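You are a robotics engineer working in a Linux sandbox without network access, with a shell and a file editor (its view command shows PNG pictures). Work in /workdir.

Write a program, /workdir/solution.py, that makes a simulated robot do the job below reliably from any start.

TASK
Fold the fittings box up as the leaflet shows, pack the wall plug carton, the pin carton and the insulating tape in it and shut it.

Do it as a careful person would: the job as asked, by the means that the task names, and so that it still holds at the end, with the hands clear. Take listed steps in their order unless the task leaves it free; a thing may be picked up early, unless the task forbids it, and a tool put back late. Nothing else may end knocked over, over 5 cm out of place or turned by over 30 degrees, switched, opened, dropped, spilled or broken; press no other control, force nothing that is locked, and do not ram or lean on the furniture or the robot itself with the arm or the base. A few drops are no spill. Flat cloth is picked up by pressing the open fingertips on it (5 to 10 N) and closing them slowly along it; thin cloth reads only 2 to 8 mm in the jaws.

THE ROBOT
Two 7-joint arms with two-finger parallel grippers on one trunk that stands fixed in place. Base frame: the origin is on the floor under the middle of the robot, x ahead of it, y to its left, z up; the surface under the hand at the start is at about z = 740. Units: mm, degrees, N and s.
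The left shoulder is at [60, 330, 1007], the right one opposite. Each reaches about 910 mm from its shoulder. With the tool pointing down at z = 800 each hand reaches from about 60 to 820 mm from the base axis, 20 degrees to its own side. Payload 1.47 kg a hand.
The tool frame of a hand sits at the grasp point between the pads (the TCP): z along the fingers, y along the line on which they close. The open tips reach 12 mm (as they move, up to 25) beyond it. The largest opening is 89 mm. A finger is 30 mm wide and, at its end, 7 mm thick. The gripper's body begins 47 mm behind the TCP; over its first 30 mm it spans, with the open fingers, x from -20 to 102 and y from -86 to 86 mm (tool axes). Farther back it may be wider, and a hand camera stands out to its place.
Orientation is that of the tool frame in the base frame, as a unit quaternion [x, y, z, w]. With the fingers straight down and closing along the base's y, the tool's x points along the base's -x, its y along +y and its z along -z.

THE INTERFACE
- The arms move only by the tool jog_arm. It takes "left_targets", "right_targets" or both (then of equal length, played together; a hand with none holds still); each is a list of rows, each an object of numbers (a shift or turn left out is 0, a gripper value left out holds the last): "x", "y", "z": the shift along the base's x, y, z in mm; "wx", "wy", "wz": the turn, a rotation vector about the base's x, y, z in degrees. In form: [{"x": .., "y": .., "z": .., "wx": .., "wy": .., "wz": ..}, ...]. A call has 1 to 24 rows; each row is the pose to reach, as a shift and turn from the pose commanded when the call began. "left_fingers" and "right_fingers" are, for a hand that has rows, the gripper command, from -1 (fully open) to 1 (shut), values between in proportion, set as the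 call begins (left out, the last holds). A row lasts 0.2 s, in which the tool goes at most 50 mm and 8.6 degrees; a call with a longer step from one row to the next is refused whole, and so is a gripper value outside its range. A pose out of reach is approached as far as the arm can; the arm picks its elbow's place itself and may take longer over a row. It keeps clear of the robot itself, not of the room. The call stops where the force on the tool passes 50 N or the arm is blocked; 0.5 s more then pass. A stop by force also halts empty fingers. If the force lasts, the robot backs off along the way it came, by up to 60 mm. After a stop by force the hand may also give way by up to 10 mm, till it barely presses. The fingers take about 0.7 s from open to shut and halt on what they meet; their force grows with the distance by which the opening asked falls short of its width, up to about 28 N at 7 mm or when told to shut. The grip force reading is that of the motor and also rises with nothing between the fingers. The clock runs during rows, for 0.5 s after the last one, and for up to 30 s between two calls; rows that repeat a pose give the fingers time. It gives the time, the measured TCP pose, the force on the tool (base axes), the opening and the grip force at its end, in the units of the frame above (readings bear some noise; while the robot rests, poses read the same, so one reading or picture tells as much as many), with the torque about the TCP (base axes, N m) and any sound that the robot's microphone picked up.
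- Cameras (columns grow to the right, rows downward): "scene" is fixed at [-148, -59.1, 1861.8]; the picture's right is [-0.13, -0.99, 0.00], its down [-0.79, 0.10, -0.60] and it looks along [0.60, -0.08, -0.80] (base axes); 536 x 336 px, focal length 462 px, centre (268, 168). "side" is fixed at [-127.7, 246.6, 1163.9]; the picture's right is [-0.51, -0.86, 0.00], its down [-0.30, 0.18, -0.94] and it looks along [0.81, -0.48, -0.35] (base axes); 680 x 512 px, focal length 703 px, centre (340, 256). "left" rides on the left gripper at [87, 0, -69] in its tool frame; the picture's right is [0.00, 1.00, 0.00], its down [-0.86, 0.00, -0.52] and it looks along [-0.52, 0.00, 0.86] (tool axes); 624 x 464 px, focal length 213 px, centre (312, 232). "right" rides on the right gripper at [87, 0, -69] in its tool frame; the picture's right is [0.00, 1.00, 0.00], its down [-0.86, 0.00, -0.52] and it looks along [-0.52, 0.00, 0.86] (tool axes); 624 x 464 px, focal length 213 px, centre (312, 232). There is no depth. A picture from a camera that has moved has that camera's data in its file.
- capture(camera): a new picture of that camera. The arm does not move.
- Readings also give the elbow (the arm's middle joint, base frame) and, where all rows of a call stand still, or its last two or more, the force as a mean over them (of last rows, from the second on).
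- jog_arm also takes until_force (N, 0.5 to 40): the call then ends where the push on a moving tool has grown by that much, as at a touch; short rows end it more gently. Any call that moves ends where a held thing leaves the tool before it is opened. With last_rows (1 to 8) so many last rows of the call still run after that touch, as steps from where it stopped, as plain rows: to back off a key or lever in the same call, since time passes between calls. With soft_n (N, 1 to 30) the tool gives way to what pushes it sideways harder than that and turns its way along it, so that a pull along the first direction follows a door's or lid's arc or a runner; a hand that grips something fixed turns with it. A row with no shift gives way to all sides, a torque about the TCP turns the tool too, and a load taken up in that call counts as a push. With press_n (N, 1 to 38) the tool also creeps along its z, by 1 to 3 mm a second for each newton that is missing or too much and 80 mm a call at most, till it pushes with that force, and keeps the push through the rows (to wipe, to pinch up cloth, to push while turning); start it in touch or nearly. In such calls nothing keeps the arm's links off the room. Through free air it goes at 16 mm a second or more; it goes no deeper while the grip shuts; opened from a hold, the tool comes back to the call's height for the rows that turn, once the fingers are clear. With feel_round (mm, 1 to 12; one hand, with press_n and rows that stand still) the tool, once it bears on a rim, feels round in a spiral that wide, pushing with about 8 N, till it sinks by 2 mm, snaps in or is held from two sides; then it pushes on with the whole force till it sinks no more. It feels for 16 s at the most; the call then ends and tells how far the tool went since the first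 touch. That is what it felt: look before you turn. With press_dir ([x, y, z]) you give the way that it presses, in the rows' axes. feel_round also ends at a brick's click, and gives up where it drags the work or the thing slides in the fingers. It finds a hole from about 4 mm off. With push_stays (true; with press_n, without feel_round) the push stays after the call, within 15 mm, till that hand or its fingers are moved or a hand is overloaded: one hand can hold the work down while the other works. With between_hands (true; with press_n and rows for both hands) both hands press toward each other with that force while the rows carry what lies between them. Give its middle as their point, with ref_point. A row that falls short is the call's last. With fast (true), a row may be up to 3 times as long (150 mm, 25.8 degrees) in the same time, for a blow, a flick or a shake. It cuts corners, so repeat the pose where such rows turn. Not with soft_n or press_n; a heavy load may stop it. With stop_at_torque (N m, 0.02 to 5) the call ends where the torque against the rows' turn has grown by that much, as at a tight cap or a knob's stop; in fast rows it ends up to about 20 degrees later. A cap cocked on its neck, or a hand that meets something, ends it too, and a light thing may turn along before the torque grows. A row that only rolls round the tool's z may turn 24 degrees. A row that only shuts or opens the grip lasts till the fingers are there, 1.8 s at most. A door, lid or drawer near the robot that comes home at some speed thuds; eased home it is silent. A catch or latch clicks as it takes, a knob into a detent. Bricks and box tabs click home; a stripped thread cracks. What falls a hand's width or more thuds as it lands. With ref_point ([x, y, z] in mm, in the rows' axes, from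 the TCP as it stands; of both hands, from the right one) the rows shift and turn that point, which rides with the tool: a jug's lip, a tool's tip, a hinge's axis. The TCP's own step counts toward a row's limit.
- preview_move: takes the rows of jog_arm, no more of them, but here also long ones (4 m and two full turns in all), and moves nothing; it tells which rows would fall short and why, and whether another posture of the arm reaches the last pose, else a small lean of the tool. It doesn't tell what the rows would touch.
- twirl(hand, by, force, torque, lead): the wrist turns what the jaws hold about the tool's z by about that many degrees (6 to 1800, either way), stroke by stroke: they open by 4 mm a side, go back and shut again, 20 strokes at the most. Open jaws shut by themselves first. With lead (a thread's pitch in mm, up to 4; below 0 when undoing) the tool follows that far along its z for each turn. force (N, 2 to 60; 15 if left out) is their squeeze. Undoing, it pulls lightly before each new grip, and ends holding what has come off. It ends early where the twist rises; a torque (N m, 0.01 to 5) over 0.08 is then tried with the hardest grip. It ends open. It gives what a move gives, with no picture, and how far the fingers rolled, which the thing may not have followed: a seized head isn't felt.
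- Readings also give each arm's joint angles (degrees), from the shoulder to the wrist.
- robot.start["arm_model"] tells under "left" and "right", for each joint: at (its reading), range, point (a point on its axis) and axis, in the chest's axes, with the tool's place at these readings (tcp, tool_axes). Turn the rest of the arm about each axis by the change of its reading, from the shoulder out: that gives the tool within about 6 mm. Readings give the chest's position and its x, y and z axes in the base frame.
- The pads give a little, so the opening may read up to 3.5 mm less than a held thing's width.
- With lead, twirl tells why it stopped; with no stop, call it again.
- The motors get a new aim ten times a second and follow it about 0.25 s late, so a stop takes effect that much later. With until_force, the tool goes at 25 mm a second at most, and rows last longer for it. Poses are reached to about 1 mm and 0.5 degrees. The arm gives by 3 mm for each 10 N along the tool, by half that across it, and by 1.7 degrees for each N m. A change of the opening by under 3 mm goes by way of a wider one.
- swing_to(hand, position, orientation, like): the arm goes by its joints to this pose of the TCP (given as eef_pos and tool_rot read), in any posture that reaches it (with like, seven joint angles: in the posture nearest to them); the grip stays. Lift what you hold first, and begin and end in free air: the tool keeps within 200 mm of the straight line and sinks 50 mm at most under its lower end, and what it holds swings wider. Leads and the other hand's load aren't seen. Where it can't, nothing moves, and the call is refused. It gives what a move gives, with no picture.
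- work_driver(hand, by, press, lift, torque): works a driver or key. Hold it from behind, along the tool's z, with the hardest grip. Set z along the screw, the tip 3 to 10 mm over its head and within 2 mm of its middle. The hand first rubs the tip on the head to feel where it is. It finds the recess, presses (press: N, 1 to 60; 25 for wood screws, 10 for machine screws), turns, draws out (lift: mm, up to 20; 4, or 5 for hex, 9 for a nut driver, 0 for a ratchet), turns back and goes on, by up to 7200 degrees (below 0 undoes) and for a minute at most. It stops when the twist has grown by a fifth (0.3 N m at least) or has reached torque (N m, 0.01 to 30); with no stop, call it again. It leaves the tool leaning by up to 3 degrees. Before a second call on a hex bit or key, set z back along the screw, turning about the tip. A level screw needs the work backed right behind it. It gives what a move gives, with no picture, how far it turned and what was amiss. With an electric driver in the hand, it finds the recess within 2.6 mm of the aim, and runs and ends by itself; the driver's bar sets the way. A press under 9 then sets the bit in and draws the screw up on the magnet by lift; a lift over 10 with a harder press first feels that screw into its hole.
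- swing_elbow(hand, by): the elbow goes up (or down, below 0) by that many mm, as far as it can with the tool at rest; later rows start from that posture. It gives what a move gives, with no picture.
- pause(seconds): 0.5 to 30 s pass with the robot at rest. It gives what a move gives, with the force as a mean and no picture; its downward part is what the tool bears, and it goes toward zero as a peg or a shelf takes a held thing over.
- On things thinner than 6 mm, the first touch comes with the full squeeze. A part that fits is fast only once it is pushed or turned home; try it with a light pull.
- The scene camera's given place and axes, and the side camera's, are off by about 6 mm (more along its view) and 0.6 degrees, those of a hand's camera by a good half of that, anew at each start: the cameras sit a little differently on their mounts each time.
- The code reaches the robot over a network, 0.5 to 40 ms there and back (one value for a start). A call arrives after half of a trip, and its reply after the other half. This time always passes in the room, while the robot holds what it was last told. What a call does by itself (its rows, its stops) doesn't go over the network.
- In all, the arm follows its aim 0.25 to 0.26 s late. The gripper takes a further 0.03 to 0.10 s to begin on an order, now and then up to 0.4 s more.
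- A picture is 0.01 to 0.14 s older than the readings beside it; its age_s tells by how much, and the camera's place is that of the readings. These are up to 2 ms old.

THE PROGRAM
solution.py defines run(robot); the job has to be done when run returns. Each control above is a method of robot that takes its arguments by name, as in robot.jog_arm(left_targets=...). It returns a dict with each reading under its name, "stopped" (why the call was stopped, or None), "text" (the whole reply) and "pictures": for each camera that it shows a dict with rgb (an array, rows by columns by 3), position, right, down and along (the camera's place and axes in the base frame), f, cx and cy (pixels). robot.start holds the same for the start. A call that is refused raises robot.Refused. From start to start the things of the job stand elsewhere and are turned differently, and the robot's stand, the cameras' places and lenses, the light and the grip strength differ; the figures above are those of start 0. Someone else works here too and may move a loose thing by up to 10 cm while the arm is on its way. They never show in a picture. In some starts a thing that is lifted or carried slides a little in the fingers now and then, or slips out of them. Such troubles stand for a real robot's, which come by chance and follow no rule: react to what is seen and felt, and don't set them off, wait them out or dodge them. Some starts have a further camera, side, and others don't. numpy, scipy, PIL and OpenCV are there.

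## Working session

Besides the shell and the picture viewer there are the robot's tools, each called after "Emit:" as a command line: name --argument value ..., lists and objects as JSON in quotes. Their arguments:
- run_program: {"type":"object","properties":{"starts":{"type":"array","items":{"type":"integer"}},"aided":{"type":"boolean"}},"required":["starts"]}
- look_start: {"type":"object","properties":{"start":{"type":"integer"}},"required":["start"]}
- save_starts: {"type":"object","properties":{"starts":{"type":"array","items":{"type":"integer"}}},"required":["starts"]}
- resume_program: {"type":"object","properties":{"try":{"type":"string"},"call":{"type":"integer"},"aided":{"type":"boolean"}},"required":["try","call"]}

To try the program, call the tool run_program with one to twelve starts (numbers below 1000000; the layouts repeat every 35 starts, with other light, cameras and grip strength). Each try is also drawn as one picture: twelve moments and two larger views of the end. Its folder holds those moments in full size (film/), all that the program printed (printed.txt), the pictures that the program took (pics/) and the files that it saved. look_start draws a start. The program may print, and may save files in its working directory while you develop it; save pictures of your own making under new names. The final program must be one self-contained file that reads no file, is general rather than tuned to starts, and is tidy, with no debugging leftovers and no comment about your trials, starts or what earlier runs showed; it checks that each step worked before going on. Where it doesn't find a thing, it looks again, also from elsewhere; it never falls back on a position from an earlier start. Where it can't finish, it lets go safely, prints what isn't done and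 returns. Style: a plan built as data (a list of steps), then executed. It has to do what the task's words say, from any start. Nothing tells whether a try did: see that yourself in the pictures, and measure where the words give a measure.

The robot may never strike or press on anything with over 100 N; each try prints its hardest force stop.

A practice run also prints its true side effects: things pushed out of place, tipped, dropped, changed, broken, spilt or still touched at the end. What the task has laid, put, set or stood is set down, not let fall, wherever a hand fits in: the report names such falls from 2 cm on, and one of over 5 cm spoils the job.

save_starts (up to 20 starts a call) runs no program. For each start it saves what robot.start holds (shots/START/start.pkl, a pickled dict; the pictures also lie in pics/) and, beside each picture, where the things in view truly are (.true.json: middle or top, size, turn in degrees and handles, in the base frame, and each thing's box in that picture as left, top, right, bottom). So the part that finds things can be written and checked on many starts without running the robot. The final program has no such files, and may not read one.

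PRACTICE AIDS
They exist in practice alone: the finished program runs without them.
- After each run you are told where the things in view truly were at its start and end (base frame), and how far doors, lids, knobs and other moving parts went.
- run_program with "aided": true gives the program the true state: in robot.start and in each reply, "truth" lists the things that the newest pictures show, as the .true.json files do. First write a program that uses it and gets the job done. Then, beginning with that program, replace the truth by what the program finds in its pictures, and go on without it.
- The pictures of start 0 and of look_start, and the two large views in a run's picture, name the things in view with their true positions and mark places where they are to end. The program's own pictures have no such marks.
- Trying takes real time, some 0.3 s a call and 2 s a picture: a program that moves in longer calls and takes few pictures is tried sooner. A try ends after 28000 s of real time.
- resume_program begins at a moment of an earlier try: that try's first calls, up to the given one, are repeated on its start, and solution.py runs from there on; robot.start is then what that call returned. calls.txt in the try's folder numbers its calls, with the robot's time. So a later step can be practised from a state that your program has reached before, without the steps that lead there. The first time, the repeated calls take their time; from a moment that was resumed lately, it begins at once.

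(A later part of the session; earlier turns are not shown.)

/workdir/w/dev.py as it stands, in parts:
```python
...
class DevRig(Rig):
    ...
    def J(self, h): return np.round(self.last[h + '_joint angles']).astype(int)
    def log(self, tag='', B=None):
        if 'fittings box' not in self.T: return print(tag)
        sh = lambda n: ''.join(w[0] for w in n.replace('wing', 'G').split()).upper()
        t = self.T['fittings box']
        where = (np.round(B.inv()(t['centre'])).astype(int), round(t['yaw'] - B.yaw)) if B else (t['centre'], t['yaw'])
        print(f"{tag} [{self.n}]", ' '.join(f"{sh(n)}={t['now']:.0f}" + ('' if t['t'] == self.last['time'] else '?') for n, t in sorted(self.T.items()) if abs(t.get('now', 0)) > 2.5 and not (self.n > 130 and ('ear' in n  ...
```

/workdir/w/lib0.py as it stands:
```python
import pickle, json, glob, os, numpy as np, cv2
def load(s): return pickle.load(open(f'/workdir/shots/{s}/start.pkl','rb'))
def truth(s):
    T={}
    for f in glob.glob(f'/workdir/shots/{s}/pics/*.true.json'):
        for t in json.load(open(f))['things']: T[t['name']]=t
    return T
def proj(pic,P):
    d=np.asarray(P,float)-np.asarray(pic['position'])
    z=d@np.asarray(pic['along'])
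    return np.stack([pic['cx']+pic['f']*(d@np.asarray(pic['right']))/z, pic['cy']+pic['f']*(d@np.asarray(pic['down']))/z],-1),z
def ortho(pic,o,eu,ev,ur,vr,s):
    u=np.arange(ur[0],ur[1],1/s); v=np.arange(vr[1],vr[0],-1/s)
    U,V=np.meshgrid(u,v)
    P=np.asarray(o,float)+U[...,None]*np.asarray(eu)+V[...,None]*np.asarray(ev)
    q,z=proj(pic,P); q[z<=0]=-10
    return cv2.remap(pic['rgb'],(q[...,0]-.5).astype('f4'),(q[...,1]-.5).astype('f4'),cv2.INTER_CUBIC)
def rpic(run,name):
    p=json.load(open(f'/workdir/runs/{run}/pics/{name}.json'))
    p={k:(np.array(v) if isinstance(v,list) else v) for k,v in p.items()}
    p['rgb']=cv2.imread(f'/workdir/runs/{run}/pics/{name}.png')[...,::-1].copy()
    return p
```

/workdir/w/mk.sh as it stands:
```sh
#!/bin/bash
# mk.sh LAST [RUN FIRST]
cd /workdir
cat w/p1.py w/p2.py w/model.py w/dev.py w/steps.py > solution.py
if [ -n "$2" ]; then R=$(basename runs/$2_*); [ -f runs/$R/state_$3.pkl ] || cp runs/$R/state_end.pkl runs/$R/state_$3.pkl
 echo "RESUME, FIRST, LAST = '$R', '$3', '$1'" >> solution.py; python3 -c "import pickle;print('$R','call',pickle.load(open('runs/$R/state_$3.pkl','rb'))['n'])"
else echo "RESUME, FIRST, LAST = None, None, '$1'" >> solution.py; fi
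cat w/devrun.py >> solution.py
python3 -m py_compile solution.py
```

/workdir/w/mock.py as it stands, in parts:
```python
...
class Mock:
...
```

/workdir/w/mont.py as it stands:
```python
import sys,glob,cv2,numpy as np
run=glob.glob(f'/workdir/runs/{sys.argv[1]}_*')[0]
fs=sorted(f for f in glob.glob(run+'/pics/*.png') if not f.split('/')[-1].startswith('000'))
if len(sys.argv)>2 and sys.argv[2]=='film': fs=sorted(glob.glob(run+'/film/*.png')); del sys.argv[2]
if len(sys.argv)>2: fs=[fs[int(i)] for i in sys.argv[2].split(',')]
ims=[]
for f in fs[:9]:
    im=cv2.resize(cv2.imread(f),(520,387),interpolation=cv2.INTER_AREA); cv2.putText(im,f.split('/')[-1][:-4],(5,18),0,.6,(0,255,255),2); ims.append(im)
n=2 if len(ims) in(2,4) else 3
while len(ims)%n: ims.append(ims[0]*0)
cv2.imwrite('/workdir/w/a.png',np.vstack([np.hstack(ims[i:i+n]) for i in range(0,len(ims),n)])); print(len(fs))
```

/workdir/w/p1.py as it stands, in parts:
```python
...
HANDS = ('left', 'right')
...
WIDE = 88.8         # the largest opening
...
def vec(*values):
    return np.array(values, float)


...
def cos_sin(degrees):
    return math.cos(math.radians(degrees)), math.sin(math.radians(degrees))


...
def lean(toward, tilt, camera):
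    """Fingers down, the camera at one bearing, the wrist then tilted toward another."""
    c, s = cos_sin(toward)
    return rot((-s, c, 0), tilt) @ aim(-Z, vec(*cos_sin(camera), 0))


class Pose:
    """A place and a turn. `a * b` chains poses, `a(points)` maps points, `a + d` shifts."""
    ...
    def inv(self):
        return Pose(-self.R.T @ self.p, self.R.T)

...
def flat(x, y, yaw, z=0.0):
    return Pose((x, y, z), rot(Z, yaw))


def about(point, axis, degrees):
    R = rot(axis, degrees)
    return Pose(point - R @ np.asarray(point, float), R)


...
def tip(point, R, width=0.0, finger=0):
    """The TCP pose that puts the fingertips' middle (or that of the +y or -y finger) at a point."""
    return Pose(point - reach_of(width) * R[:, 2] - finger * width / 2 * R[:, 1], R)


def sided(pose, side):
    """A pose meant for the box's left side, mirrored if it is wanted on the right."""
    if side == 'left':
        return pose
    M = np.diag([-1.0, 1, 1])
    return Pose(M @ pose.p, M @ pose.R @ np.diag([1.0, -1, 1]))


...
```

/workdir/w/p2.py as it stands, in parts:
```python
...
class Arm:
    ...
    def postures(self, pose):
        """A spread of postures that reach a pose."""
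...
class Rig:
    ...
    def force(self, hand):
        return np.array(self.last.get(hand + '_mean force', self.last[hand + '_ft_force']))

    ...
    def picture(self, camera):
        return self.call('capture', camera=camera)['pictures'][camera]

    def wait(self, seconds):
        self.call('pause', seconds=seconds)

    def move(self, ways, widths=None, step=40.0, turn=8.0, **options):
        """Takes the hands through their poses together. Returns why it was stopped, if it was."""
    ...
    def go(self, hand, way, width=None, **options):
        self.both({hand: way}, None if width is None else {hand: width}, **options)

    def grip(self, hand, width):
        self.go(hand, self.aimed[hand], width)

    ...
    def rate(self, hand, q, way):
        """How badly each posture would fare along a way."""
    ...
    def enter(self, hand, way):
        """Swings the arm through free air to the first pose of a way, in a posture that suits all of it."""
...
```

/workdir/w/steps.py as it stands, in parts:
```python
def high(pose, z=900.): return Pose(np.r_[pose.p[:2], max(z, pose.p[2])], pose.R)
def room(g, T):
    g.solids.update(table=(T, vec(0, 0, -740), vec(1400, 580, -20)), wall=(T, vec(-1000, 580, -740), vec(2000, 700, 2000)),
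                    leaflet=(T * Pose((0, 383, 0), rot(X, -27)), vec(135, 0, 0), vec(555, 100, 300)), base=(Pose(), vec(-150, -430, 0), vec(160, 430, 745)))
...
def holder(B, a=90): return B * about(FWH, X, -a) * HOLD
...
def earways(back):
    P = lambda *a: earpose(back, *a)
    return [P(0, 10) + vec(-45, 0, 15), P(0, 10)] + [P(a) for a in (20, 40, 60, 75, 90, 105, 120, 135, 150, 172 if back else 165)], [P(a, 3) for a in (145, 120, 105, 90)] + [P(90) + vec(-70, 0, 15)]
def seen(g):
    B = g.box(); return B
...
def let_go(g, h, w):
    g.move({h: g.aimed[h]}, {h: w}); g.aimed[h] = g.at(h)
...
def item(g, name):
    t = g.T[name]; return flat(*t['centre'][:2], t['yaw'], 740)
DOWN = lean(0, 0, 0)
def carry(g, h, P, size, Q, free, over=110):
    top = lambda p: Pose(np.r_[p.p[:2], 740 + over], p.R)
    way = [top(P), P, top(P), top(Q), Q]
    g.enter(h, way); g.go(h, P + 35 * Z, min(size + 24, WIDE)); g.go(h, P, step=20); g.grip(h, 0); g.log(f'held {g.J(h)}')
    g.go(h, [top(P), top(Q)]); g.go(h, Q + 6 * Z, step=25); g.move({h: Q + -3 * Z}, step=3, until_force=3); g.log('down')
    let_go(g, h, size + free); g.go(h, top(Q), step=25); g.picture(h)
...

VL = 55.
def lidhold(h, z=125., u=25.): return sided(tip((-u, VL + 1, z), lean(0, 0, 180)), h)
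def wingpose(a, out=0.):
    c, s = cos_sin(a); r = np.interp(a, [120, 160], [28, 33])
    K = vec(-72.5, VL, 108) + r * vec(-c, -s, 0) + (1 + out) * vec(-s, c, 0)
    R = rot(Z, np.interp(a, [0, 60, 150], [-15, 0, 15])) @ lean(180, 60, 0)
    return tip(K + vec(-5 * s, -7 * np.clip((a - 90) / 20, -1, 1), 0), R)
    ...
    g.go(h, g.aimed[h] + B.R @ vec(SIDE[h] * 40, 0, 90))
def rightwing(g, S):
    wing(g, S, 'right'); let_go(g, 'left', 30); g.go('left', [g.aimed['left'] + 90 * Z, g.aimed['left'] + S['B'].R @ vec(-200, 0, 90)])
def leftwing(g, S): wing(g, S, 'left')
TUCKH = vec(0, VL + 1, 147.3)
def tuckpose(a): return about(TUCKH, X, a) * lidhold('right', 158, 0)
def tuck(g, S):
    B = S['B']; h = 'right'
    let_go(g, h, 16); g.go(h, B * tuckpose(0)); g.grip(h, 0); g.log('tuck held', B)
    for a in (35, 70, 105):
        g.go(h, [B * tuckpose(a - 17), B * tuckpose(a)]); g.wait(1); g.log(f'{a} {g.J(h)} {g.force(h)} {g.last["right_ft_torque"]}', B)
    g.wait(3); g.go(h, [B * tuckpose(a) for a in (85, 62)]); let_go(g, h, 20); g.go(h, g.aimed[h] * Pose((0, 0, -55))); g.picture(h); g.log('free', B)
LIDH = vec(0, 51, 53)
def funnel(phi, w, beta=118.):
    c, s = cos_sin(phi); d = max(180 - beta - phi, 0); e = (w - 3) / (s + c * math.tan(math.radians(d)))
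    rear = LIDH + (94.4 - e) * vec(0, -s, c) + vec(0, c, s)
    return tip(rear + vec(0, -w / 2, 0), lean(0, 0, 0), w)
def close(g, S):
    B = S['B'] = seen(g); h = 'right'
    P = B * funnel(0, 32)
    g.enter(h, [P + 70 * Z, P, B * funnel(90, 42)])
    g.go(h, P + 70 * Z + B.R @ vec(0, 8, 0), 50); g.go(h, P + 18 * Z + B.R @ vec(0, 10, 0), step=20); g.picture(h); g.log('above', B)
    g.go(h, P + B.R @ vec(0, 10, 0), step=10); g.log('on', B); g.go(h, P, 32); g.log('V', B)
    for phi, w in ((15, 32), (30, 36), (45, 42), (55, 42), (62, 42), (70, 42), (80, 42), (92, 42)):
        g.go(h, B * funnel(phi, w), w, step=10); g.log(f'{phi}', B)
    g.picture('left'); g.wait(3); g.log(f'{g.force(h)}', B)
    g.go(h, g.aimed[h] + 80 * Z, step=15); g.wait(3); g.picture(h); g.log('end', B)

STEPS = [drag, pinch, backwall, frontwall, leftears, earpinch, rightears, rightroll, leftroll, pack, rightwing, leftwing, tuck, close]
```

View /workdir/w/a.png

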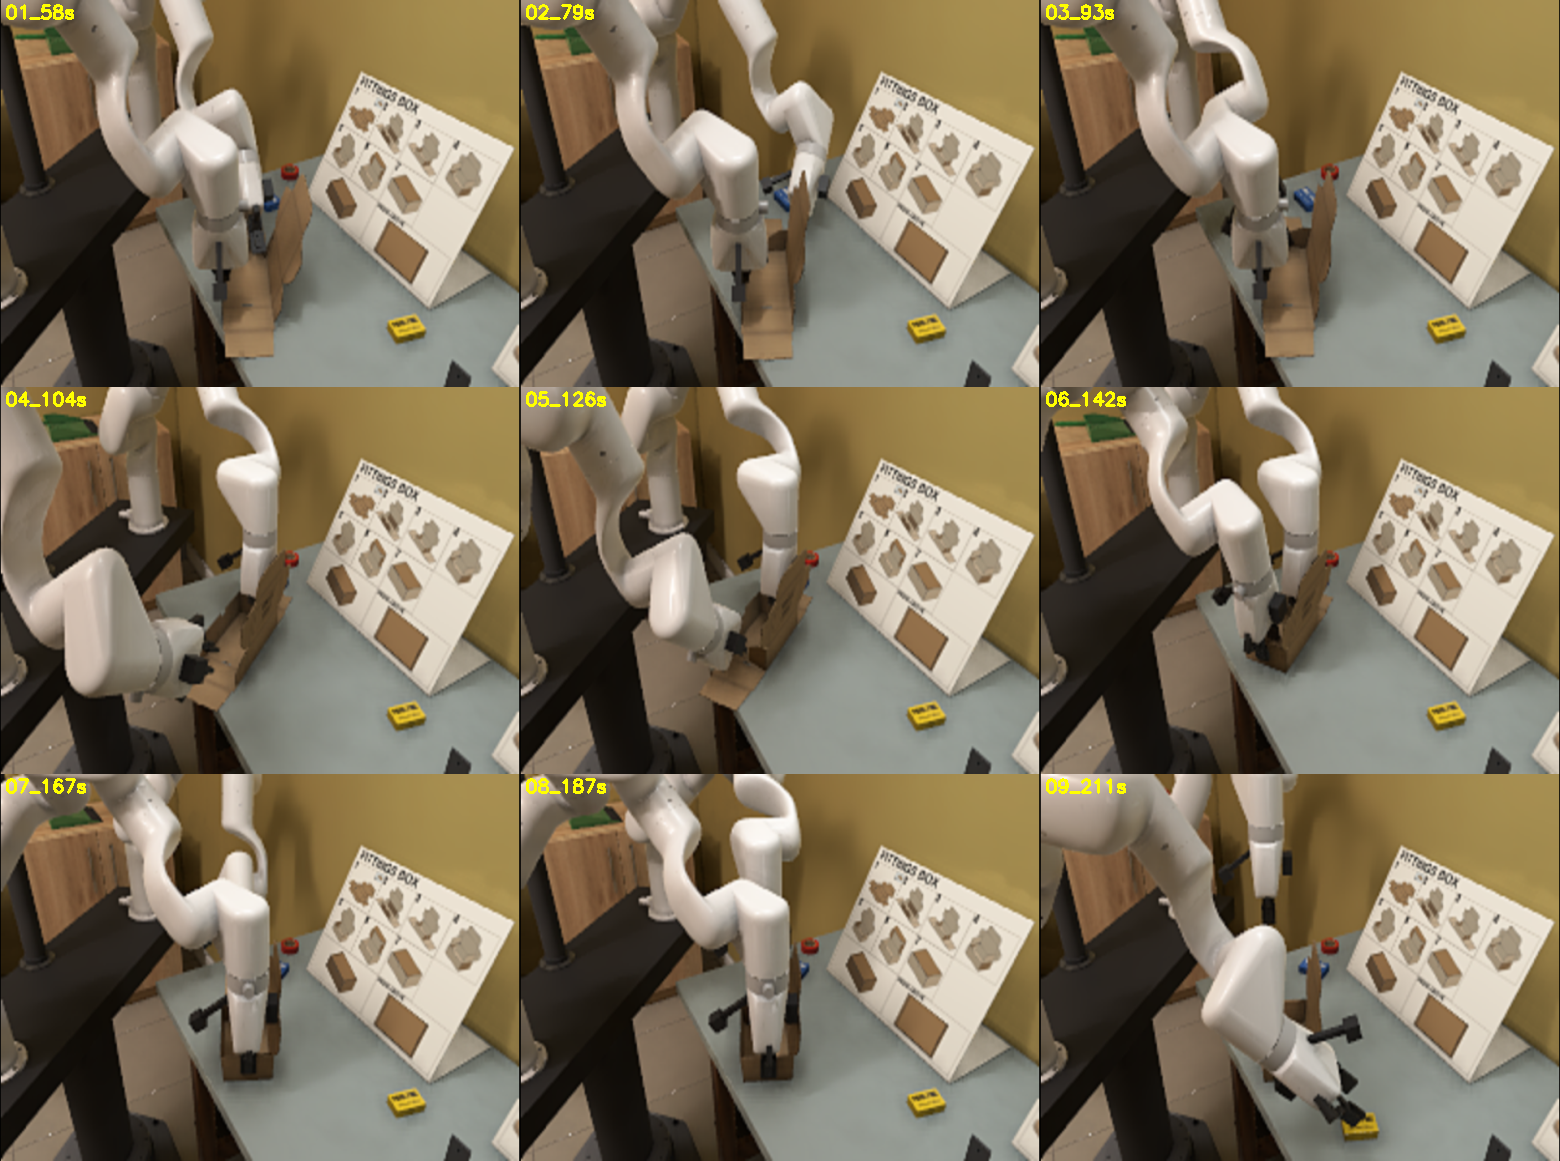

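```bash
cd /workdir; python3 w/mont.py 035 0,1,2,3; ls runs/035*/pics; python3 - <<'E'
import json,glob
for f in sorted(glob.glob('/workdir/runs/035*/pics/*right.json')): print(f[-14:],json.load(open(f)))
E
```

```text
4
159_right.json
159_right.png
174_right.json
174_right.png
187_left.json
187_left.png
199_right.json
199_right.png
213_left.json
213_left.png
159_right.json {'position': [490.4, -245.8, 967.7], 'right': [-0.3438, 0.9391, 0.0016], 'down': [0.8047, 0.2938, 0.5159], 'along': [0.4839, 0.1786, -0.8567], 'f': 213.4, 'cx': 312.0, 'cy': 232.0, 'age_s': 0.019}
174_right.json {'position': [709.2, -289.6, 923.8], 'right': [0.3599, -0.9329, -0.0021], 'down': [-0.8928, -0.3439, -0.2911], 'along': [0.2709, 0.1066, -0.9567], 'f': 213.4, 'cx': 312.0, 'cy': 232.0, 'age_s': 0.046}
199_right.json {'position': [478.1, -197.9, 919.6], 'right': [-0.3428, 0.9394, 0.0057], 'down': [0.8026, 0.2897, 0.5214], 'along': [0.4882, 0.1833, -0.8533], 'f': 213.4, 'cx': 312.0, 'cy': 232.0, 'age_s': 0.028}
```

View /workdir/w/a.png

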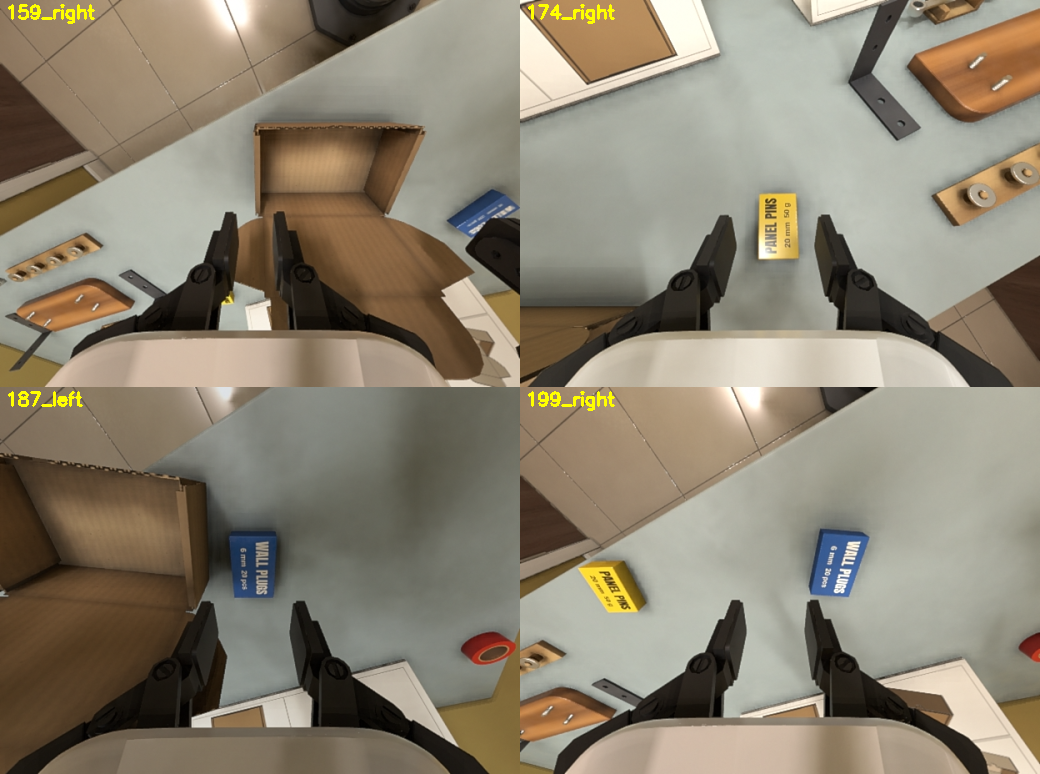

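```bash
cd /workdir/w; python3 - <<'E'
s=open('steps.py').read()
a=s.index('def carry('); b=s.index('VL = 55.')
s=s[:a]+'''def carry(g, h, grasp, size, Q, free, over=250):
    top = lambda p, z=over: Pose(np.r_[p.p[:2], 740 + z], p.R)
    P = grasp(); g.enter(h, [top(P), P, top(P), top(Q), Q]); g.go(h, P + 60 * Z, min(size + 24, WIDE)); g.picture(h)
    P = grasp(); g.go(h, [P + 35 * Z, P], step=20); g.grip(h, 0); g.log(f'held {g.J(h)}')
    g.go(h, [top(P), top(Q)]); g.go(h, [Q + 60 * Z]); g.go(h, Q + 5 * Z, step=20); g.move({h: Q + -3 * Z}, step=3, until_force=3); g.log('down')
    let_go(g, h, size + free); g.go(h, Q + 60 * Z, step=25); g.picture(h); g.go(h, top(Q))
def pack(g, S):
    B = S['B'] = seen(g); A = lambda u, v, z, w: B * tip((u, v, z), lean(0, 0, -90), w)
    g.go('left', g.aimed['left'] + B.R @ vec(-120, -30, 90)); g.go('right', g.aimed['right'] + B.R @ vec(120, -30, 90))
    far = lambda: min((item(g, 'pin carton') * flat(0, 0, k) * tip((-8, 0, 7), lean(180, 48, 0), 36) for k in (0, 180)), key=lambda p: np.linalg.norm(p(0, 0, -247) - g.arm['right'].shoulder))
    P = far(); carry(g, 'right', far, 36, about(P.p, Z, -10) * P + vec(-150, -90, 0), 20, 110)
    g.go('right', g.aimed['right'] + vec(-60, -60, 130))
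    def best(n, w, ks): return lambda: min((item(g, n) * tip((0, 0, 6), lean(0, 0, k), w) for k in ks), key=lambda p: abs((p.yaw - B.yaw + 90 + 180) % 360 - 180))
    carry(g, 'left', best('wall plug carton', 44, (0, 180)), 44, A(-29, 5, 8, 44), 6)
    g.go('left', g.aimed['left'] + B.R @ vec(-200, -30, 0))
    carry(g, 'right', best('pin carton', 36, (0, 180)), 36, A(31, 5, 8, 36), 6)
    g.go('right', g.aimed['right'] + B.R @ vec(170, -30, 0))
    carry(g, 'left', lambda: tip(item(g, 'insulating tape')(0, 0, 6), B.R @ lean(0, 0, -90), 52), 52, A(-22, 5, 26, 52), 8)
    g.go('left', g.aimed['left'] + B.R @ vec(-200, -30, 0))
    for n in ('wall plug carton', 'pin carton', 'insulating tape'): t = g.T[n]; print(n, B.inv()(t['centre']), t['yaw'] - B.yaw, t['tilt'])
    g.log('packed', B)

'''+s[b:]
open('steps.py','w').write(s)
E
./mk.sh close 034 pack
```

```text
034_start27 call 130
```

Emit:
resume_program --try "034_start27" --call 130 --aided true

```text
start 27: the program ran to its end; ended at 290 s after 67 calls; force stops 0; side effects: fit box lid is still touched; fit box flap is still touched; picture: runs/036_start27/film.png
truly, at the start (base frame, mm): fittings box middle [538.0, -137.0, 741.0], turned -51.0 degrees; wall plug carton middle [522.0, 113.0, 749.0], turned -44.0 degrees; fittings box inside top [541.0, -135.0, 742.0], turned -51.0 degrees; pin carton middle [876.0, -188.0, 748.0], turned 31.0 degrees; insulating tape middle [551.0, 251.0, 748.0], turned -9.0 degrees; fittings box front wall middle [480.0, -184.0, 741.0], turned to 0.0 degrees (shut 90.0, open 0.0); fittings box left front ear middle [419.0, -105.0, 741.0], turned to -0.0 degrees (shut 90.0, open 0.0); fittings box left outer wall middle [471.0, -54.0, 741.0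], turned to -0.0 degrees (shut 90.0, open 0.0); fittings box left wall top middle [453.0, -32.0, 741.0], turned to -0.0 degrees (shut 90.0, open 0.0); fittings box right front ear middle [543.0, -260.0, 741.0], turned to -0.0 degrees (shut 90.0, open 0.0); fittings box left inner wall middle [436.0, -10.0, 741.0], turned to -0.0 degrees (shut 90.0, open 0.0); fittings box right outer wall middle [604.0, -221.0, 741.0], turned to -0.0 degrees (shut 90.0, open 0.0); fittings box back wall middle [596.0, -91.0, 741.0], turned to -0.0 degrees (shut 90.0, open 0.0); fittings box left back ear middle [532.0, -14.0, 741.0], turned to 0.0 degrees (shut 90.0, open 0.0); fittings box right wall top middle [622.0, -243.0, 741.0], turned to -0.0 degrees (shut 90.0, open 0.0); fittings box right back ear middle [656.0, -169.0, 741.0], turned to 0.0 degrees (shut 90.0, open 0.0)
truly, at the end (base frame, mm): fittings box middle [556.0, -137.0, 741.0], turned -71.0 degrees; wall plug carton middle [547.0, -110.0, 751.0], turned 19.0 degrees; fittings box inside top [559.0, -136.0, 742.0], turned -71.0 degrees; pin carton middle [563.0, -169.0, 750.0], turned 20.0 degrees; insulating tape middle [547.0, -118.0, 768.0], turned -9.0 degrees; fittings box tuck flap middle [605.0, -120.0, 910.0], turned to 0.4 degrees (shut 90.0, open 0.0); fittings box lid middle [605.0, -120.0, 840.0], turned to 3.7 degrees (shut 90.0, open 0.0); fittings box left lid wing middle [575.0, -33.0, 842.0], turned to -0.6 degrees (shut 90.0, open 0.0); fittings box left wall top middle [530.0, -62.0, 793.0], turned to 90.3 degrees (shut 90.0, open 0.0); fittings box back wall middle [603.0, -120.0, 767.0], turned to 86.2 degrees (shut 90.0, open 0.0); fittings box right lid wing middle [635.0, -206.0, 842.0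], turned to -1.3 degrees (shut 90.0, open 0.0); fittings box left back ear middle [558.0, -53.0, 767.0], turned to 89.4 degrees (shut 90.0, open 0.0); fittings box left inner wall middle [531.0, -65.0, 768.0], turned to 88.9 degrees (shut 90.0, open 0.0); fittings box left outer wall middle [529.0, -60.0, 767.0], turned to 89.4 degrees (shut 90.0, open 0.0); fittings box right wall top middle [582.0, -211.0, 793.0], turned to 94.6 degrees (shut 90.0, open 0.0); fittings box left front ear middle [502.0, -72.0, 767.0], turned to 89.3 degrees (shut 90.0, open 0.0)
truly, parts that move: fittings box front wall turns from 90 (shut) to 0 (open) degrees: 0 at the start, 0 to 84.7 on the way, 84.7 at the end; fittings box left front ear turns from 90 (shut) to 0 (open) degrees: -0 at the start, -0 to 89.3 on the way, 89.3 at the end; fittings box left outer wall turns from 90 (shut) to 0 (open) degrees: -0 at the start, -0 to 89.4 on the way, 89.4 at the end; fittings box left wall top turns from 90 (shut) to 0 (open) degrees: -0 at the start, -0 to 90.3 on the way, 90.3 at the end; fittings box right front ear turns from 90 (shut) to 0 (open) degrees: -0 at the start, -0 to 89.4 on the way, 89.4 at the end; fittings box left inner wall turns from 90 (shut) to 0 (open) degrees: -0 at the start, -0 to 88.9 on the way, 88.9 at the end; fittings box right outer wall turns from 90 (shut) to 0 (open) degrees: -0 at the start, -0 to 89.4 on the way, 89.4 at the end; fittings box back wall turns from 90 (shut) to 0 (open) degrees: -0 at the start, -0 to 86.5 on the way, 86.2 at the end
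== pack call 130
held [  7  65   4  64  70  15 -87] [137] BW=86? FW=85? | [545.0, -139.0, 741.0] -69.0 0 F [0 0 0] [-2  0  7] w 0.0 36.2
down [142] BW=86 FW=85? | [545.0, -139.0, 741.0] -69.0 0 F [0 0 0] [0 0 0] w 0.0 36.2
held [ -39   56   69  114  -63   60 -129] [152] BW=86? FW=85? | [545.0, -139.0, 741.0] -69.0 0 F [0 0 0] [0 0 0] w 43.0 55.9
down [157] BW=86 FW=85 L=-4 | [546.0, -139.0, 741.0] -70.0 0 F [0 0 0] [0 0 0] w 43.0 55.9
held [ 36  70 -59  66  57  72 139] [167] BW=86 FW=85? | [549.0, -136.0, 741.0] -71.0 0 F [0 0 0] [0 0 0] w 50.2 36.2
down [172] BW=86 FW=85 | [550.0, -136.0, 741.0] -71.0 0 F [0 0 0] [0 0 0] w 50.2 36.2
held [ -54   55   70  118  -63   59 -110] [182] BW=86? FW=85 | [550.0, -136.0, 741.0] -71.0 0 F [0 0 0] [0 0 0] w 52.0 41.9
down [187] BW=86 FW=85 | [550.0, -136.0, 741.0] -71.0 0 F [0 0 0] [0 0 0] w 52.0 41.9
wall plug carton [-29.5   9.7  11. ] 89.0 0
pin carton [30.5  4.9 10. ] 90.0 0
insulating tape [-22.    6.9  28. ] 61.0 0
packed [192] BW=86? FW=85? | [-2  6  1] -1 0 F [-1  0  0] [0 0 0] w 60.2 41.9
== rightwing call 192
lid held [ 25  52  25  57 -20  75 156] [197] BW=86 FW=85? L=4 | [3 5 1] 0 0 F [0 0 0] [0 0 0] w 1.9 41.9
  posture right [-12.  78. -27.  14.  68. 130. 226.] cost 3862
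FAILED the right arm finds no way to its work [ 25  52  25  57 -20  75 156] [ 63  37 -84  97  38  80 134]
```

```bash
cd /workdir/w
cat > m3.py <<'E'
exec(open('/workdir/w/mock.py').read()); exec(open('/workdir/w/steps.py').read())
n=int(sys.argv[1]); M=Mock(n); g=DevRig(M); room(g,M.T)
PARK={'left':np.radians([[90,-40,0,100,0,70,0]]),'right':np.radians([[90,-40,0,100,0,70,0]])}
far={h:None for h in HANDS}
g.joints=lambda h: far[h]
def ways(h):
    (bi, bo), (fi, fo) = earways(1), earways(0)
    P=rollpose;O=outpose
    w={'ears':[high(bo[-1]+vec(-30,0,0),120)]+bi[::2]+bo[-1:]+fi[::2]+fo[-1:],
     'roll':[P(-215,110,52,0),P(-215,12,52,0),P(-128,66,45,0),O(-84,33,45,40),O(-83,14,0,40)],
     'wing':[wingpose(0,18)+vec(-70,0,30),wingpose(0,18),wingpose(90),wingpose(168)]}
    w={k:[sided(p,h) for p in v] for k,v in w.items()}
    w['lid']=[lidhold(h)+90*Z,lidhold(h)]+([tuckpose(a) for a in (0,50,105)] if h=='right' else [])
    if h=='left':
        Pp = tip((-77.5, 9, 16), lean(-90, 38, -90)); w['pinch']=[Pp+80*Z,Pp,about((-78,-7,26),X,-38)*Pp]
    else: w['hold']=[holder(Pose())+50*Z,holder(Pose())]
    return w
# park the other arm far away
import copy
for h in HANDS:
    a=g.arm[h]; q=a.postures(Pose((150,700*(1 if h=='left' else -1),1100),lean(0,0,0))); far[h]=q[:1]
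xs,ys,yaws=eval(sys.argv[2])
for x in xs:
  for y in ys:
    for yaw in yaws:
        W=flat(x,y,yaw,740); out=[]
        for h in HANDS:
            for k,w in ways(h).items():
                w=[W*p for p in w]; q=g.arm[h].postures(w[0])
                c=g.rate(h,q,w) if len(q) else np.array([999.])
                out.append(f'{h[0]}{k}={min(c.min(),999):.0f}/{(c<15).sum()}')
        print(x,y,yaw,np.round(M.T.inv()(W.p)[:2]),*out,flush=True)
E
(time python3 m3.py 27 "((440,480,520),(-40,-90),(-80,-90,-100))") 2>&1 | tail -22 & python3 m3.py 21 "((540,570),(0,-50),(-90,))"; wait
```

```text
540 0 -90 [322.  60.] lears=0/32 lroll=0/4 lwing=0/38 llid=0/36 lpinch=0/31 rears=0/32 rroll=0/4 rwing=0/38 rlid=4/1 rhold=0/63
540 -50 -90 [372.  60.] lears=0/27 lroll=2/3 lwing=0/41 llid=0/34 lpinch=0/39 rears=0/30 rroll=2/4 rwing=0/36 rlid=0/6 rhold=0/68
570 0 -90 [322.  90.] lears=1/30 lroll=16/0 lwing=1/40 llid=0/32 lpinch=0/27 rears=1/31 rroll=16/0 rwing=1/40 rlid=5/5 rhold=0/57
570 -50 -90 [372.  90.] lears=1/27 lroll=3/3 lwing=1/37 llid=0/34 lpinch=0/31 rears=1/25 rroll=4/3 rwing=1/33 rlid=3/5 rhold=0/69
440 -40 -80 [155.  98.] lears=1/21 lroll=0/15 lwing=0/50 llid=0/32 lpinch=0/51 rears=0/34 rroll=2/6 rwing=0/45 rlid=17/0 rhold=0/55
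440 -40 -90 [155.  98.] lears=0/33 lroll=0/8 lwing=0/41 llid=0/39 lpinch=0/46 rears=0/44 rroll=0/4 rwing=0/57 rlid=124/0 rhold=0/50
440 -40 -100 [155.  98.] lears=29/0 lroll=20/0 lwing=38/0 llid=0/36 lpinch=0/27 rears=1/23 rroll=1/8 rwing=0/54 rlid=272/0 rhold=0/33
440 -90 -80 [190.  63.] lears=1/23 lroll=0/14 lwing=0/49 llid=0/31 lpinch=0/57 rears=0/31 rroll=0/5 rwing=0/39 rlid=8/1 rhold=0/62
440 -90 -90 [190.  63.] lears=0/30 lroll=0/13 lwing=0/40 llid=0/33 lpinch=0/61 rears=0/44 rroll=1/3 rwing=0/49 rlid=11/2 rhold=0/58
440 -90 -100 [190.  63.] lears=103/0 lroll=0/8 lwing=36/0 llid=0/33 lpinch=0/35 rears=1/28 rroll=0/5 rwing=0/58 rlid=214/0 rhold=0/37
480 -40 -80 [183. 127.] lears=0/23 lroll=0/14 lwing=0/42 llid=0/34 lpinch=0/51 rears=0/30 rroll=4/7 rwing=0/38 rlid=62/0 rhold=0/66
480 -40 -90 [183. 127.] lears=3/29 lroll=5/3 lwing=5/40 llid=0/33 lpinch=0/44 rears=0/34 rroll=0/4 rwing=0/43 rlid=244/0 rhold=0/62
480 -40 -100 [183. 127.] lears=143/0 lroll=21/0 lwing=189/0 llid=0/31 lpinch=0/28 rears=0/37 rroll=0/8 rwing=0/55 rlid=368/0 rhold=0/53
480 -90 -80 [218.  91.] lears=0/29 lroll=0/18 lwing=0/44 llid=0/31 lpinch=0/54 rears=0/31 rroll=0/9 rwing=0/42 rlid=0/4 rhold=0/67
480 -90 -90 [218.  91.] lears=17/0 lroll=0/11 lwing=10/41 llid=0/36 lpinch=0/51 rears=0/33 rroll=5/3 rwing=0/41 rlid=46/0 rhold=0/63
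480 -90 -100 [218.  91.] lears=310/0 lroll=15/0 lwing=163/0 llid=0/39 lpinch=0/30 rears=0/48 rroll=0/4 rwing=0/58 rlid=249/0 rhold=0/48
520 -40 -80 [211. 155.] lears=0/27 lroll=0/16 lwing=1/41 llid=0/34 lpinch=0/52 rears=1/29 rroll=1/6 rwing=2/39 rlid=132/0 rhold=0/68
520 -40 -90 [211. 155.] lears=54/0 lroll=2/3 lwing=89/0 llid=0/36 lpinch=0/40 rears=0/36 rroll=0/4 rwing=0/37 rlid=341/0 rhold=0/64
520 -40 -100 [211. 155.] lears=312/0 lroll=58/0 lwing=423/0 llid=0/36 lpinch=0/29 rears=0/48 rroll=0/6 rwing=0/52 rlid=391/0 rhold=0/56
520 -90 -80 [247. 120.] lears=0/22 lroll=0/5 lwing=0/37 llid=0/35 lpinch=0/53 rears=1/30 rroll=0/8 rwing=2/34 rlid=19/0 rhold=0/65
520 -90 -90 [247. 120.] lears=137/0 lroll=0/3 lwing=106/0 llid=0/33 lpinch=0/33 rears=0/30 rroll=4/6 rwing=0/43 rlid=115/0 rhold=0/63
520 -90 -100 [247. 120.] lears=443/0 lroll=16/0 lwing=325/0 llid=0/34 lpinch=0/21 rears=0/35 rroll=0/6 rwing=0/46 rlid=362/0 rhold=0/74

real	0m12.216s
user	0m12.073s
sys	0m0.050s
```

```bash
cd /workdir/w; python3 - <<'E'
s=open('steps.py').read()
s=s.replace("def rightwing(g, S):\n","""def rightwing(g, S):
    B = seen(g); P = B * sided(tip((-78.5, -10, 22), lean(0, 0, -90)), 'right'); W = flat(480, -90, -80, 740)
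    g.enter('right', [P + 200 * Z, P]); g.go('right', P + 45 * Z, 20); g.go('right', P, step=20); g.grip('right', 0)
    g.go('right', W * B.inv() * P); let_go(g, 'right', 16); g.go('right', g.aimed['right'] + 60 * Z); g.go('right', g.aimed['right'] + W.R @ vec(140, -30, 120)); g.picture('right')
""")
open('steps.py','w').write(s)
E
./mk.sh close 036 rightwing
```

```text
036_start27 call 192
```

Emit:
resume_program --try "036_start27" --call 192 --aided true

```text
start 27: the program ran to its end; ended at 398 s after 74 calls; force stops 0; side effects: fit box lid is still touched; fit box flap is still touched; picture: runs/037_start27/film.png
truly, at the start (base frame, mm): fittings box middle [538.0, -137.0, 741.0], turned -51.0 degrees; wall plug carton middle [522.0, 113.0, 749.0], turned -44.0 degrees; fittings box inside top [541.0, -135.0, 742.0], turned -51.0 degrees; pin carton middle [876.0, -188.0, 748.0], turned 31.0 degrees; insulating tape middle [551.0, 251.0, 748.0], turned -9.0 degrees; fittings box front wall middle [480.0, -184.0, 741.0], turned to 0.0 degrees (shut 90.0, open 0.0); fittings box left front ear middle [419.0, -105.0, 741.0], turned to -0.0 degrees (shut 90.0, open 0.0); fittings box left outer wall middle [471.0, -54.0, 741.0], turned to -0.0 degrees (shut 90.0, open 0.0); fittings box left wall top middle [453.0, -32.0, 741.0], turned to -0.0 degrees (shut 90.0, open 0.0); fittings box right front ear middle [543.0, -260.0, 741.0], turned to -0.0 degrees (shut 90.0, open 0.0); fittings box left inner wall middle [436.0, -10.0, 741.0], turned to -0.0 degrees (shut 90.0, open 0.0); fittings box right outer wall middle [604.0, -221.0, 741.0], turned to -0.0 degrees (shut 90.0, open 0.0); fittings box back wall middle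 [596.0, -91.0, 741.0], turned to -0.0 degrees (shut 90.0, open 0.0); fittings box left back ear middle [532.0, -14.0, 741.0], turned to 0.0 degrees (shut 90.0, open 0.0); fittings box right wall top middle [622.0, -243.0, 741.0], turned to -0.0 degrees (shut 90.0, open 0.0); fittings box right back ear middle [656.0, -169.0, 741.0], turned to 0.0 degrees (shut 90.0, open 0.0)
truly, at the end (base frame, mm): fittings box middle [426.0, -93.0, 796.0], turned -80.0 degrees; wall plug carton middle [424.0, -64.0, 806.0], turned 10.0 degrees; fittings box inside top [430.0, -92.0, 797.0], turned -80.0 degrees; pin carton middle [423.0, -127.0, 806.0], turned 11.0 degrees; insulating tape middle [424.0, -72.0, 824.0], turned -17.0 degrees; fittings box lid middle [481.0, -83.0, 894.0], turned to -8.8 degrees (shut 90.0, open 0.0); fittings box tuck flap middle [465.0, -86.0, 940.0], turned to 100.8 degrees (shut 90.0, open 0.0); fittings box right lid wing middle [474.0, -155.0, 898.0], turned to 99.1 degrees (shut 90.0, open 0.0); fittings box back wall middle [473.0, -85.0, 821.0], turned to 91.4 degrees (shut 90.0, open 0.0); fittings box left lid wing middle [450.0, -18.0, 898.0], turned to 99.4 degrees (shut 90.0, open 0.0); fittings box right wall top middle [440.0, -170.0, 848.0], turned to 93.6 degrees (shut 90.0, open 0.0); fittings box left wall top middle [413.0, -15.0, 848.0], turned to 90.2 degrees (shut 90.0, open 0.0); fittings box right inner wall middle [439.0, -168.0, 823.0], turned to 85.6 degrees (shut 90.0, open 0.0); fittings box right outer wall middle [440.0, -173.0, 822.0], turned to 89.5 degrees (shut 90.0, open 0.0); fittings box left inner wall middle [413.0, -18.0, 823.0], turned to 89.0 degrees (shut 90.0, open 0.0); fittings box front wall middle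 [376.0, -102.0, 823.0], turned to 84.1 degrees (shut 90.0, open 0.0)
truly, parts that move: fittings box front wall turns from 90 (shut) to 0 (open) degrees: 0 at the start, 0 to 84.7 on the way, 84.1 at the end; fittings box left front ear turns from 90 (shut) to 0 (open) degrees: -0 at the start, -0 to 89.3 on the way, 89.3 at the end; fittings box left outer wall turns from 90 (shut) to 0 (open) degrees: -0 at the start, -0 to 89.4 on the way, 89.4 at the end; fittings box left wall top turns from 90 (shut) to 0 (open) degrees: -0 at the start, -0 to 90.3 on the way, 90.2 at the end; fittings box right front ear turns from 90 (shut) to 0 (open) degrees: -0 at the start, -0 to 89.4 on the way, 89.3 at the end; fittings box left inner wall turns from 90 (shut) to 0 (open) degrees: -0 at the start, -0 to 89 on the way, 89 at the end; fittings box right outer wall turns from 90 (shut) to 0 (open) degrees: -0 at the start, -0 to 89.8 on the way, 89.5 at the end; fittings box back wall turns from 90 (shut) to 0 (open) degrees: -0 at the start, -0 to 91.5 on the way, 91.4 at the end
 0 F [ 0  0 -1] [0 1 0] w 2.1 0.1
== leftwing call 218
lid held [ 73  26 -54 108  25  58  88] [223] BW=86 FW=84 L=4 RLG=99 | [0 4 1] 0 0 F [0 0 0] [0 0 0] w 30.2 2.1
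90 [  18   14    6  133  105   43 -143] [227] BW=86 FW=84? LLG=94 L=4 RLG=99 | [0 4 1] 0 0 F [0 2 0] [ 0 -1  0] w 0.0 2.1
in [  23   16    9  129  124   33 -148] [230] BW=86 FW=84? LLG=172 L=4 RLG=99 | [0 4 1] 0 0 F [-1 -1  0] [1 1 0] w 0.0 2.1
rest [232] BW=86 FW=84? LLG=100 L=4 RLG=99 | [0 4 1] 0 0 F [ 0  1 -1] [ 0 -1  0] w 0.0 2.1
== tuck call 233
tuck held [236] BW=86 FW=84? LLG=100 L=3 RLG=99 | [0 4 1] 0 0 F [0 0 0] [0 0 0] w 0.0 2.0
35 [124  10 -96 142 -17   7 128] [-0.4  0.3  0.1] [-0.03, 0.08, 0.0] [238] BW=86 FW=84 LLG=100 L=14 RLG=99 TF=23 | [ 0 22  2] 0 1 F [0 0 0] [0 0 0] w 0.0 2.0
70 [111  58 -73 156   7 -46 149] [ 0.  -1.   0.1] [0.01, 0.08, 0.0] [240] BW=86 FW=84 LLG=100 L=16 RLG=99 TF=56 | [-1 25  1] 0 1 F [0 0 0] [ 0 -1  0] w 0.0 2.0
105 [108  99 -50 136  69 -58 146] [ 0.1 -0.6  0.2] [-0.08, 0.06, -0.01] [242] BW=86 FW=84 LLG=100 L=15 RLG=99 TF=93 | [ 0 25  2] 0 1 F [0 0 0] [ 0 -1  0] w 0.0 2.0
free [247] BW=87? FW=84 LLG=100 L=4 RLG=99 TF=53 | [-2 12  1] 0 0 F [0 0 1] [0 0 0] w 0.0 20.1
== close call 247
above [251] BW=87 FW=84? LLG=100 RLG=99 TF=42 | [-3  6  1] 3 0 F [0 0 1] [ 0  0 -1] w 0.0 49.9
on [252] BW=87 FW=84? LLG=100 RLG=99 TF=42 | [-3  6  1] 3 0 F [0 0 1] [0 0 1] w 0.0 49.9
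V [253] BW=87 FW=84? LLG=100 L=6 RLG=99 TF=42 | [-4  2  1] 3 0 F [-1  0  0] [ 0  0 -1] w 0.0 31.9
15 [254] BW=87 FW=84? LLG=99 L=6 RLG=99 TF=42 | [ -5 -16   1] 0 0 F [ 0  0 -1] [0 0 0] w 0.0 31.9
30 [255] BW=88 FW=84 LLG=99 L=10 RLG=99 TF=42 | [ -5 -16   1] 0 0 F [-1  0  0] [ 2  0 12] w 0.0 38.5
45 [256] BW=92 FW=84 LLG=99 L=5 RLG=99 TF=59 | [ -6 -17   1] 0 0 F [0 0 0] [ 6  0 17] w 0.0 46.1
55 [257] BW=92 FW=84 LLG=99 L=5 RLG=99 TF=64 | [ -6 -17   1] 0 0 F [0 0 1] [ 8  0 21] w 0.0 48.0
62 [258] BW=92 FW=84? LLG=99 L=-7 RLG=99 TF=88 | [ -6 -42   1] 0 0 F [0 0 1] [ 3 -1 16] w 0.0 47.7
70 [259] BW=92 FW=84 LLG=99 L=-4 RLG=99 TF=88 | [ -6 -42   1] 0 0 F [0 0 0] [ 3  1 22] w 0.0 49.2
80 [260] BW=92 FW=84 LLG=99 RLG=99 TF=90 | [ -6 -43   1] 0 0 F [0 0 0] [ 4  1 29] w 0.0 51.7
92 [261] BW=92 FW=84? LLG=99 L=-4 RLG=99 TF=98 | [ -7 -46   1] 0 0 F [ 0  0 -1] [ 4 -1 43] w 0.0 52.6
[ 3.7 -0.3 42.3] [263] BW=92 FW=84 LLG=99 L=-4 RLG=99 TF=98 | [ -7 -46   1] 0 0 F [0 0 0] [ 4  0 42] w 0.0 52.6
end [266] BW=91 FW=84? LLG=99 L=-9 RLG=99 TF=101 | [ -5 -68  56] 0 1 F [0 0 0] [ 0  0 -1] w 0.0 52.6
== end call 266
```

```bash
cd /workdir/w
python3 - <<'E'
s=open('steps.py').read()
a=s.index('TUCKH = '); b=s.index('STEPS = [')
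s=s[:a]+'''TUCKH = vec(0, VL + 1, 147.3)
def tuckpose(a): return about(TUCKH, X, a) * lidhold('right', 158, 10)
FRONT = tip((-24, -53, 47), lean(180, 60, 0))
def tuck(g, S):
    B = S['B']; h = 'right'
    g.go('left', [B * (FRONT + vec(-90, 0, 70)), B * FRONT + 30 * Z], 20); g.go('left', B * FRONT, step=15); g.grip('left', 0); g.picture('left'); g.log(f'FW held {g.J("left")}', B)
    let_go(g, h, 16); g.go(h, B * tuckpose(0)); g.grip(h, 0); g.log('tuck held', B)
    for a in (50, 105):
        g.go(h, [B * tuckpose(a - 36), B * tuckpose(a - 18), B * tuckpose(a)]); g.log(f'{a} {g.J(h)} {g.force(h)} {g.last["right_ft_torque"]}', B)
    g.wait(4); g.go(h, [B * tuckpose(a) for a in (85, 62)]); let_go(g, h, 20); g.go(h, g.aimed[h] * Pose((0, 0, -55))); g.picture(h); g.log('free', B)
LIDH = vec(0, 51.5, 53)
def funnel(phi, w, beta=113.):
    c, s = cos_sin(phi); d = max(180 - beta - phi, 0); e = (w - 2.5) / (s + c * math.tan(math.radians(d)))
    rear = LIDH + (94.4 - e) * vec(0, -s, c) + vec(10, c, s)
    return tip(rear + vec(0, -w / 2, 0), lean(0, 0, 0), w)
def close(g, S):
    B = S['B']; h = 'right'
    P = B * funnel(0, 34); back = B.R @ vec(0, 10, 0)
    g.enter(h, [P + 70 * Z + back, P, B * funnel(90, 55)])
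    g.go(h, P + 40 * Z + back, 34); g.picture(h); g.log('above', B)
    g.go(h, P + back, step=10); g.log('on', B)
    for phi, w in ((15, 34), (30, 40), (40, 46), (50, 52), (57, 55), (63, 55), (70, 55), (80, 55), (92, 55)):
        g.go(h, B * funnel(phi, w), w, step=10); g.log(f'{phi}', B)
        if phi == 30: let_go(g, 'left', 14); g.go('left', [B * FRONT + 25 * Z, B * (FRONT + vec(-100, -20, 50))], step=20); g.log('L off', B)
        if phi in (57, 70): g.picture('left')
    g.picture('left'); g.wait(3); g.log(f'{g.force(h)}', B)
    g.go(h, g.aimed[h] + 80 * Z, step=15); g.wait(3); g.picture(h); g.log('end', B)

'''+s[b:]
open('steps.py','w').write(s)
E
./mk.sh close 037 tuck
```

```text
037_start27 call 233
```

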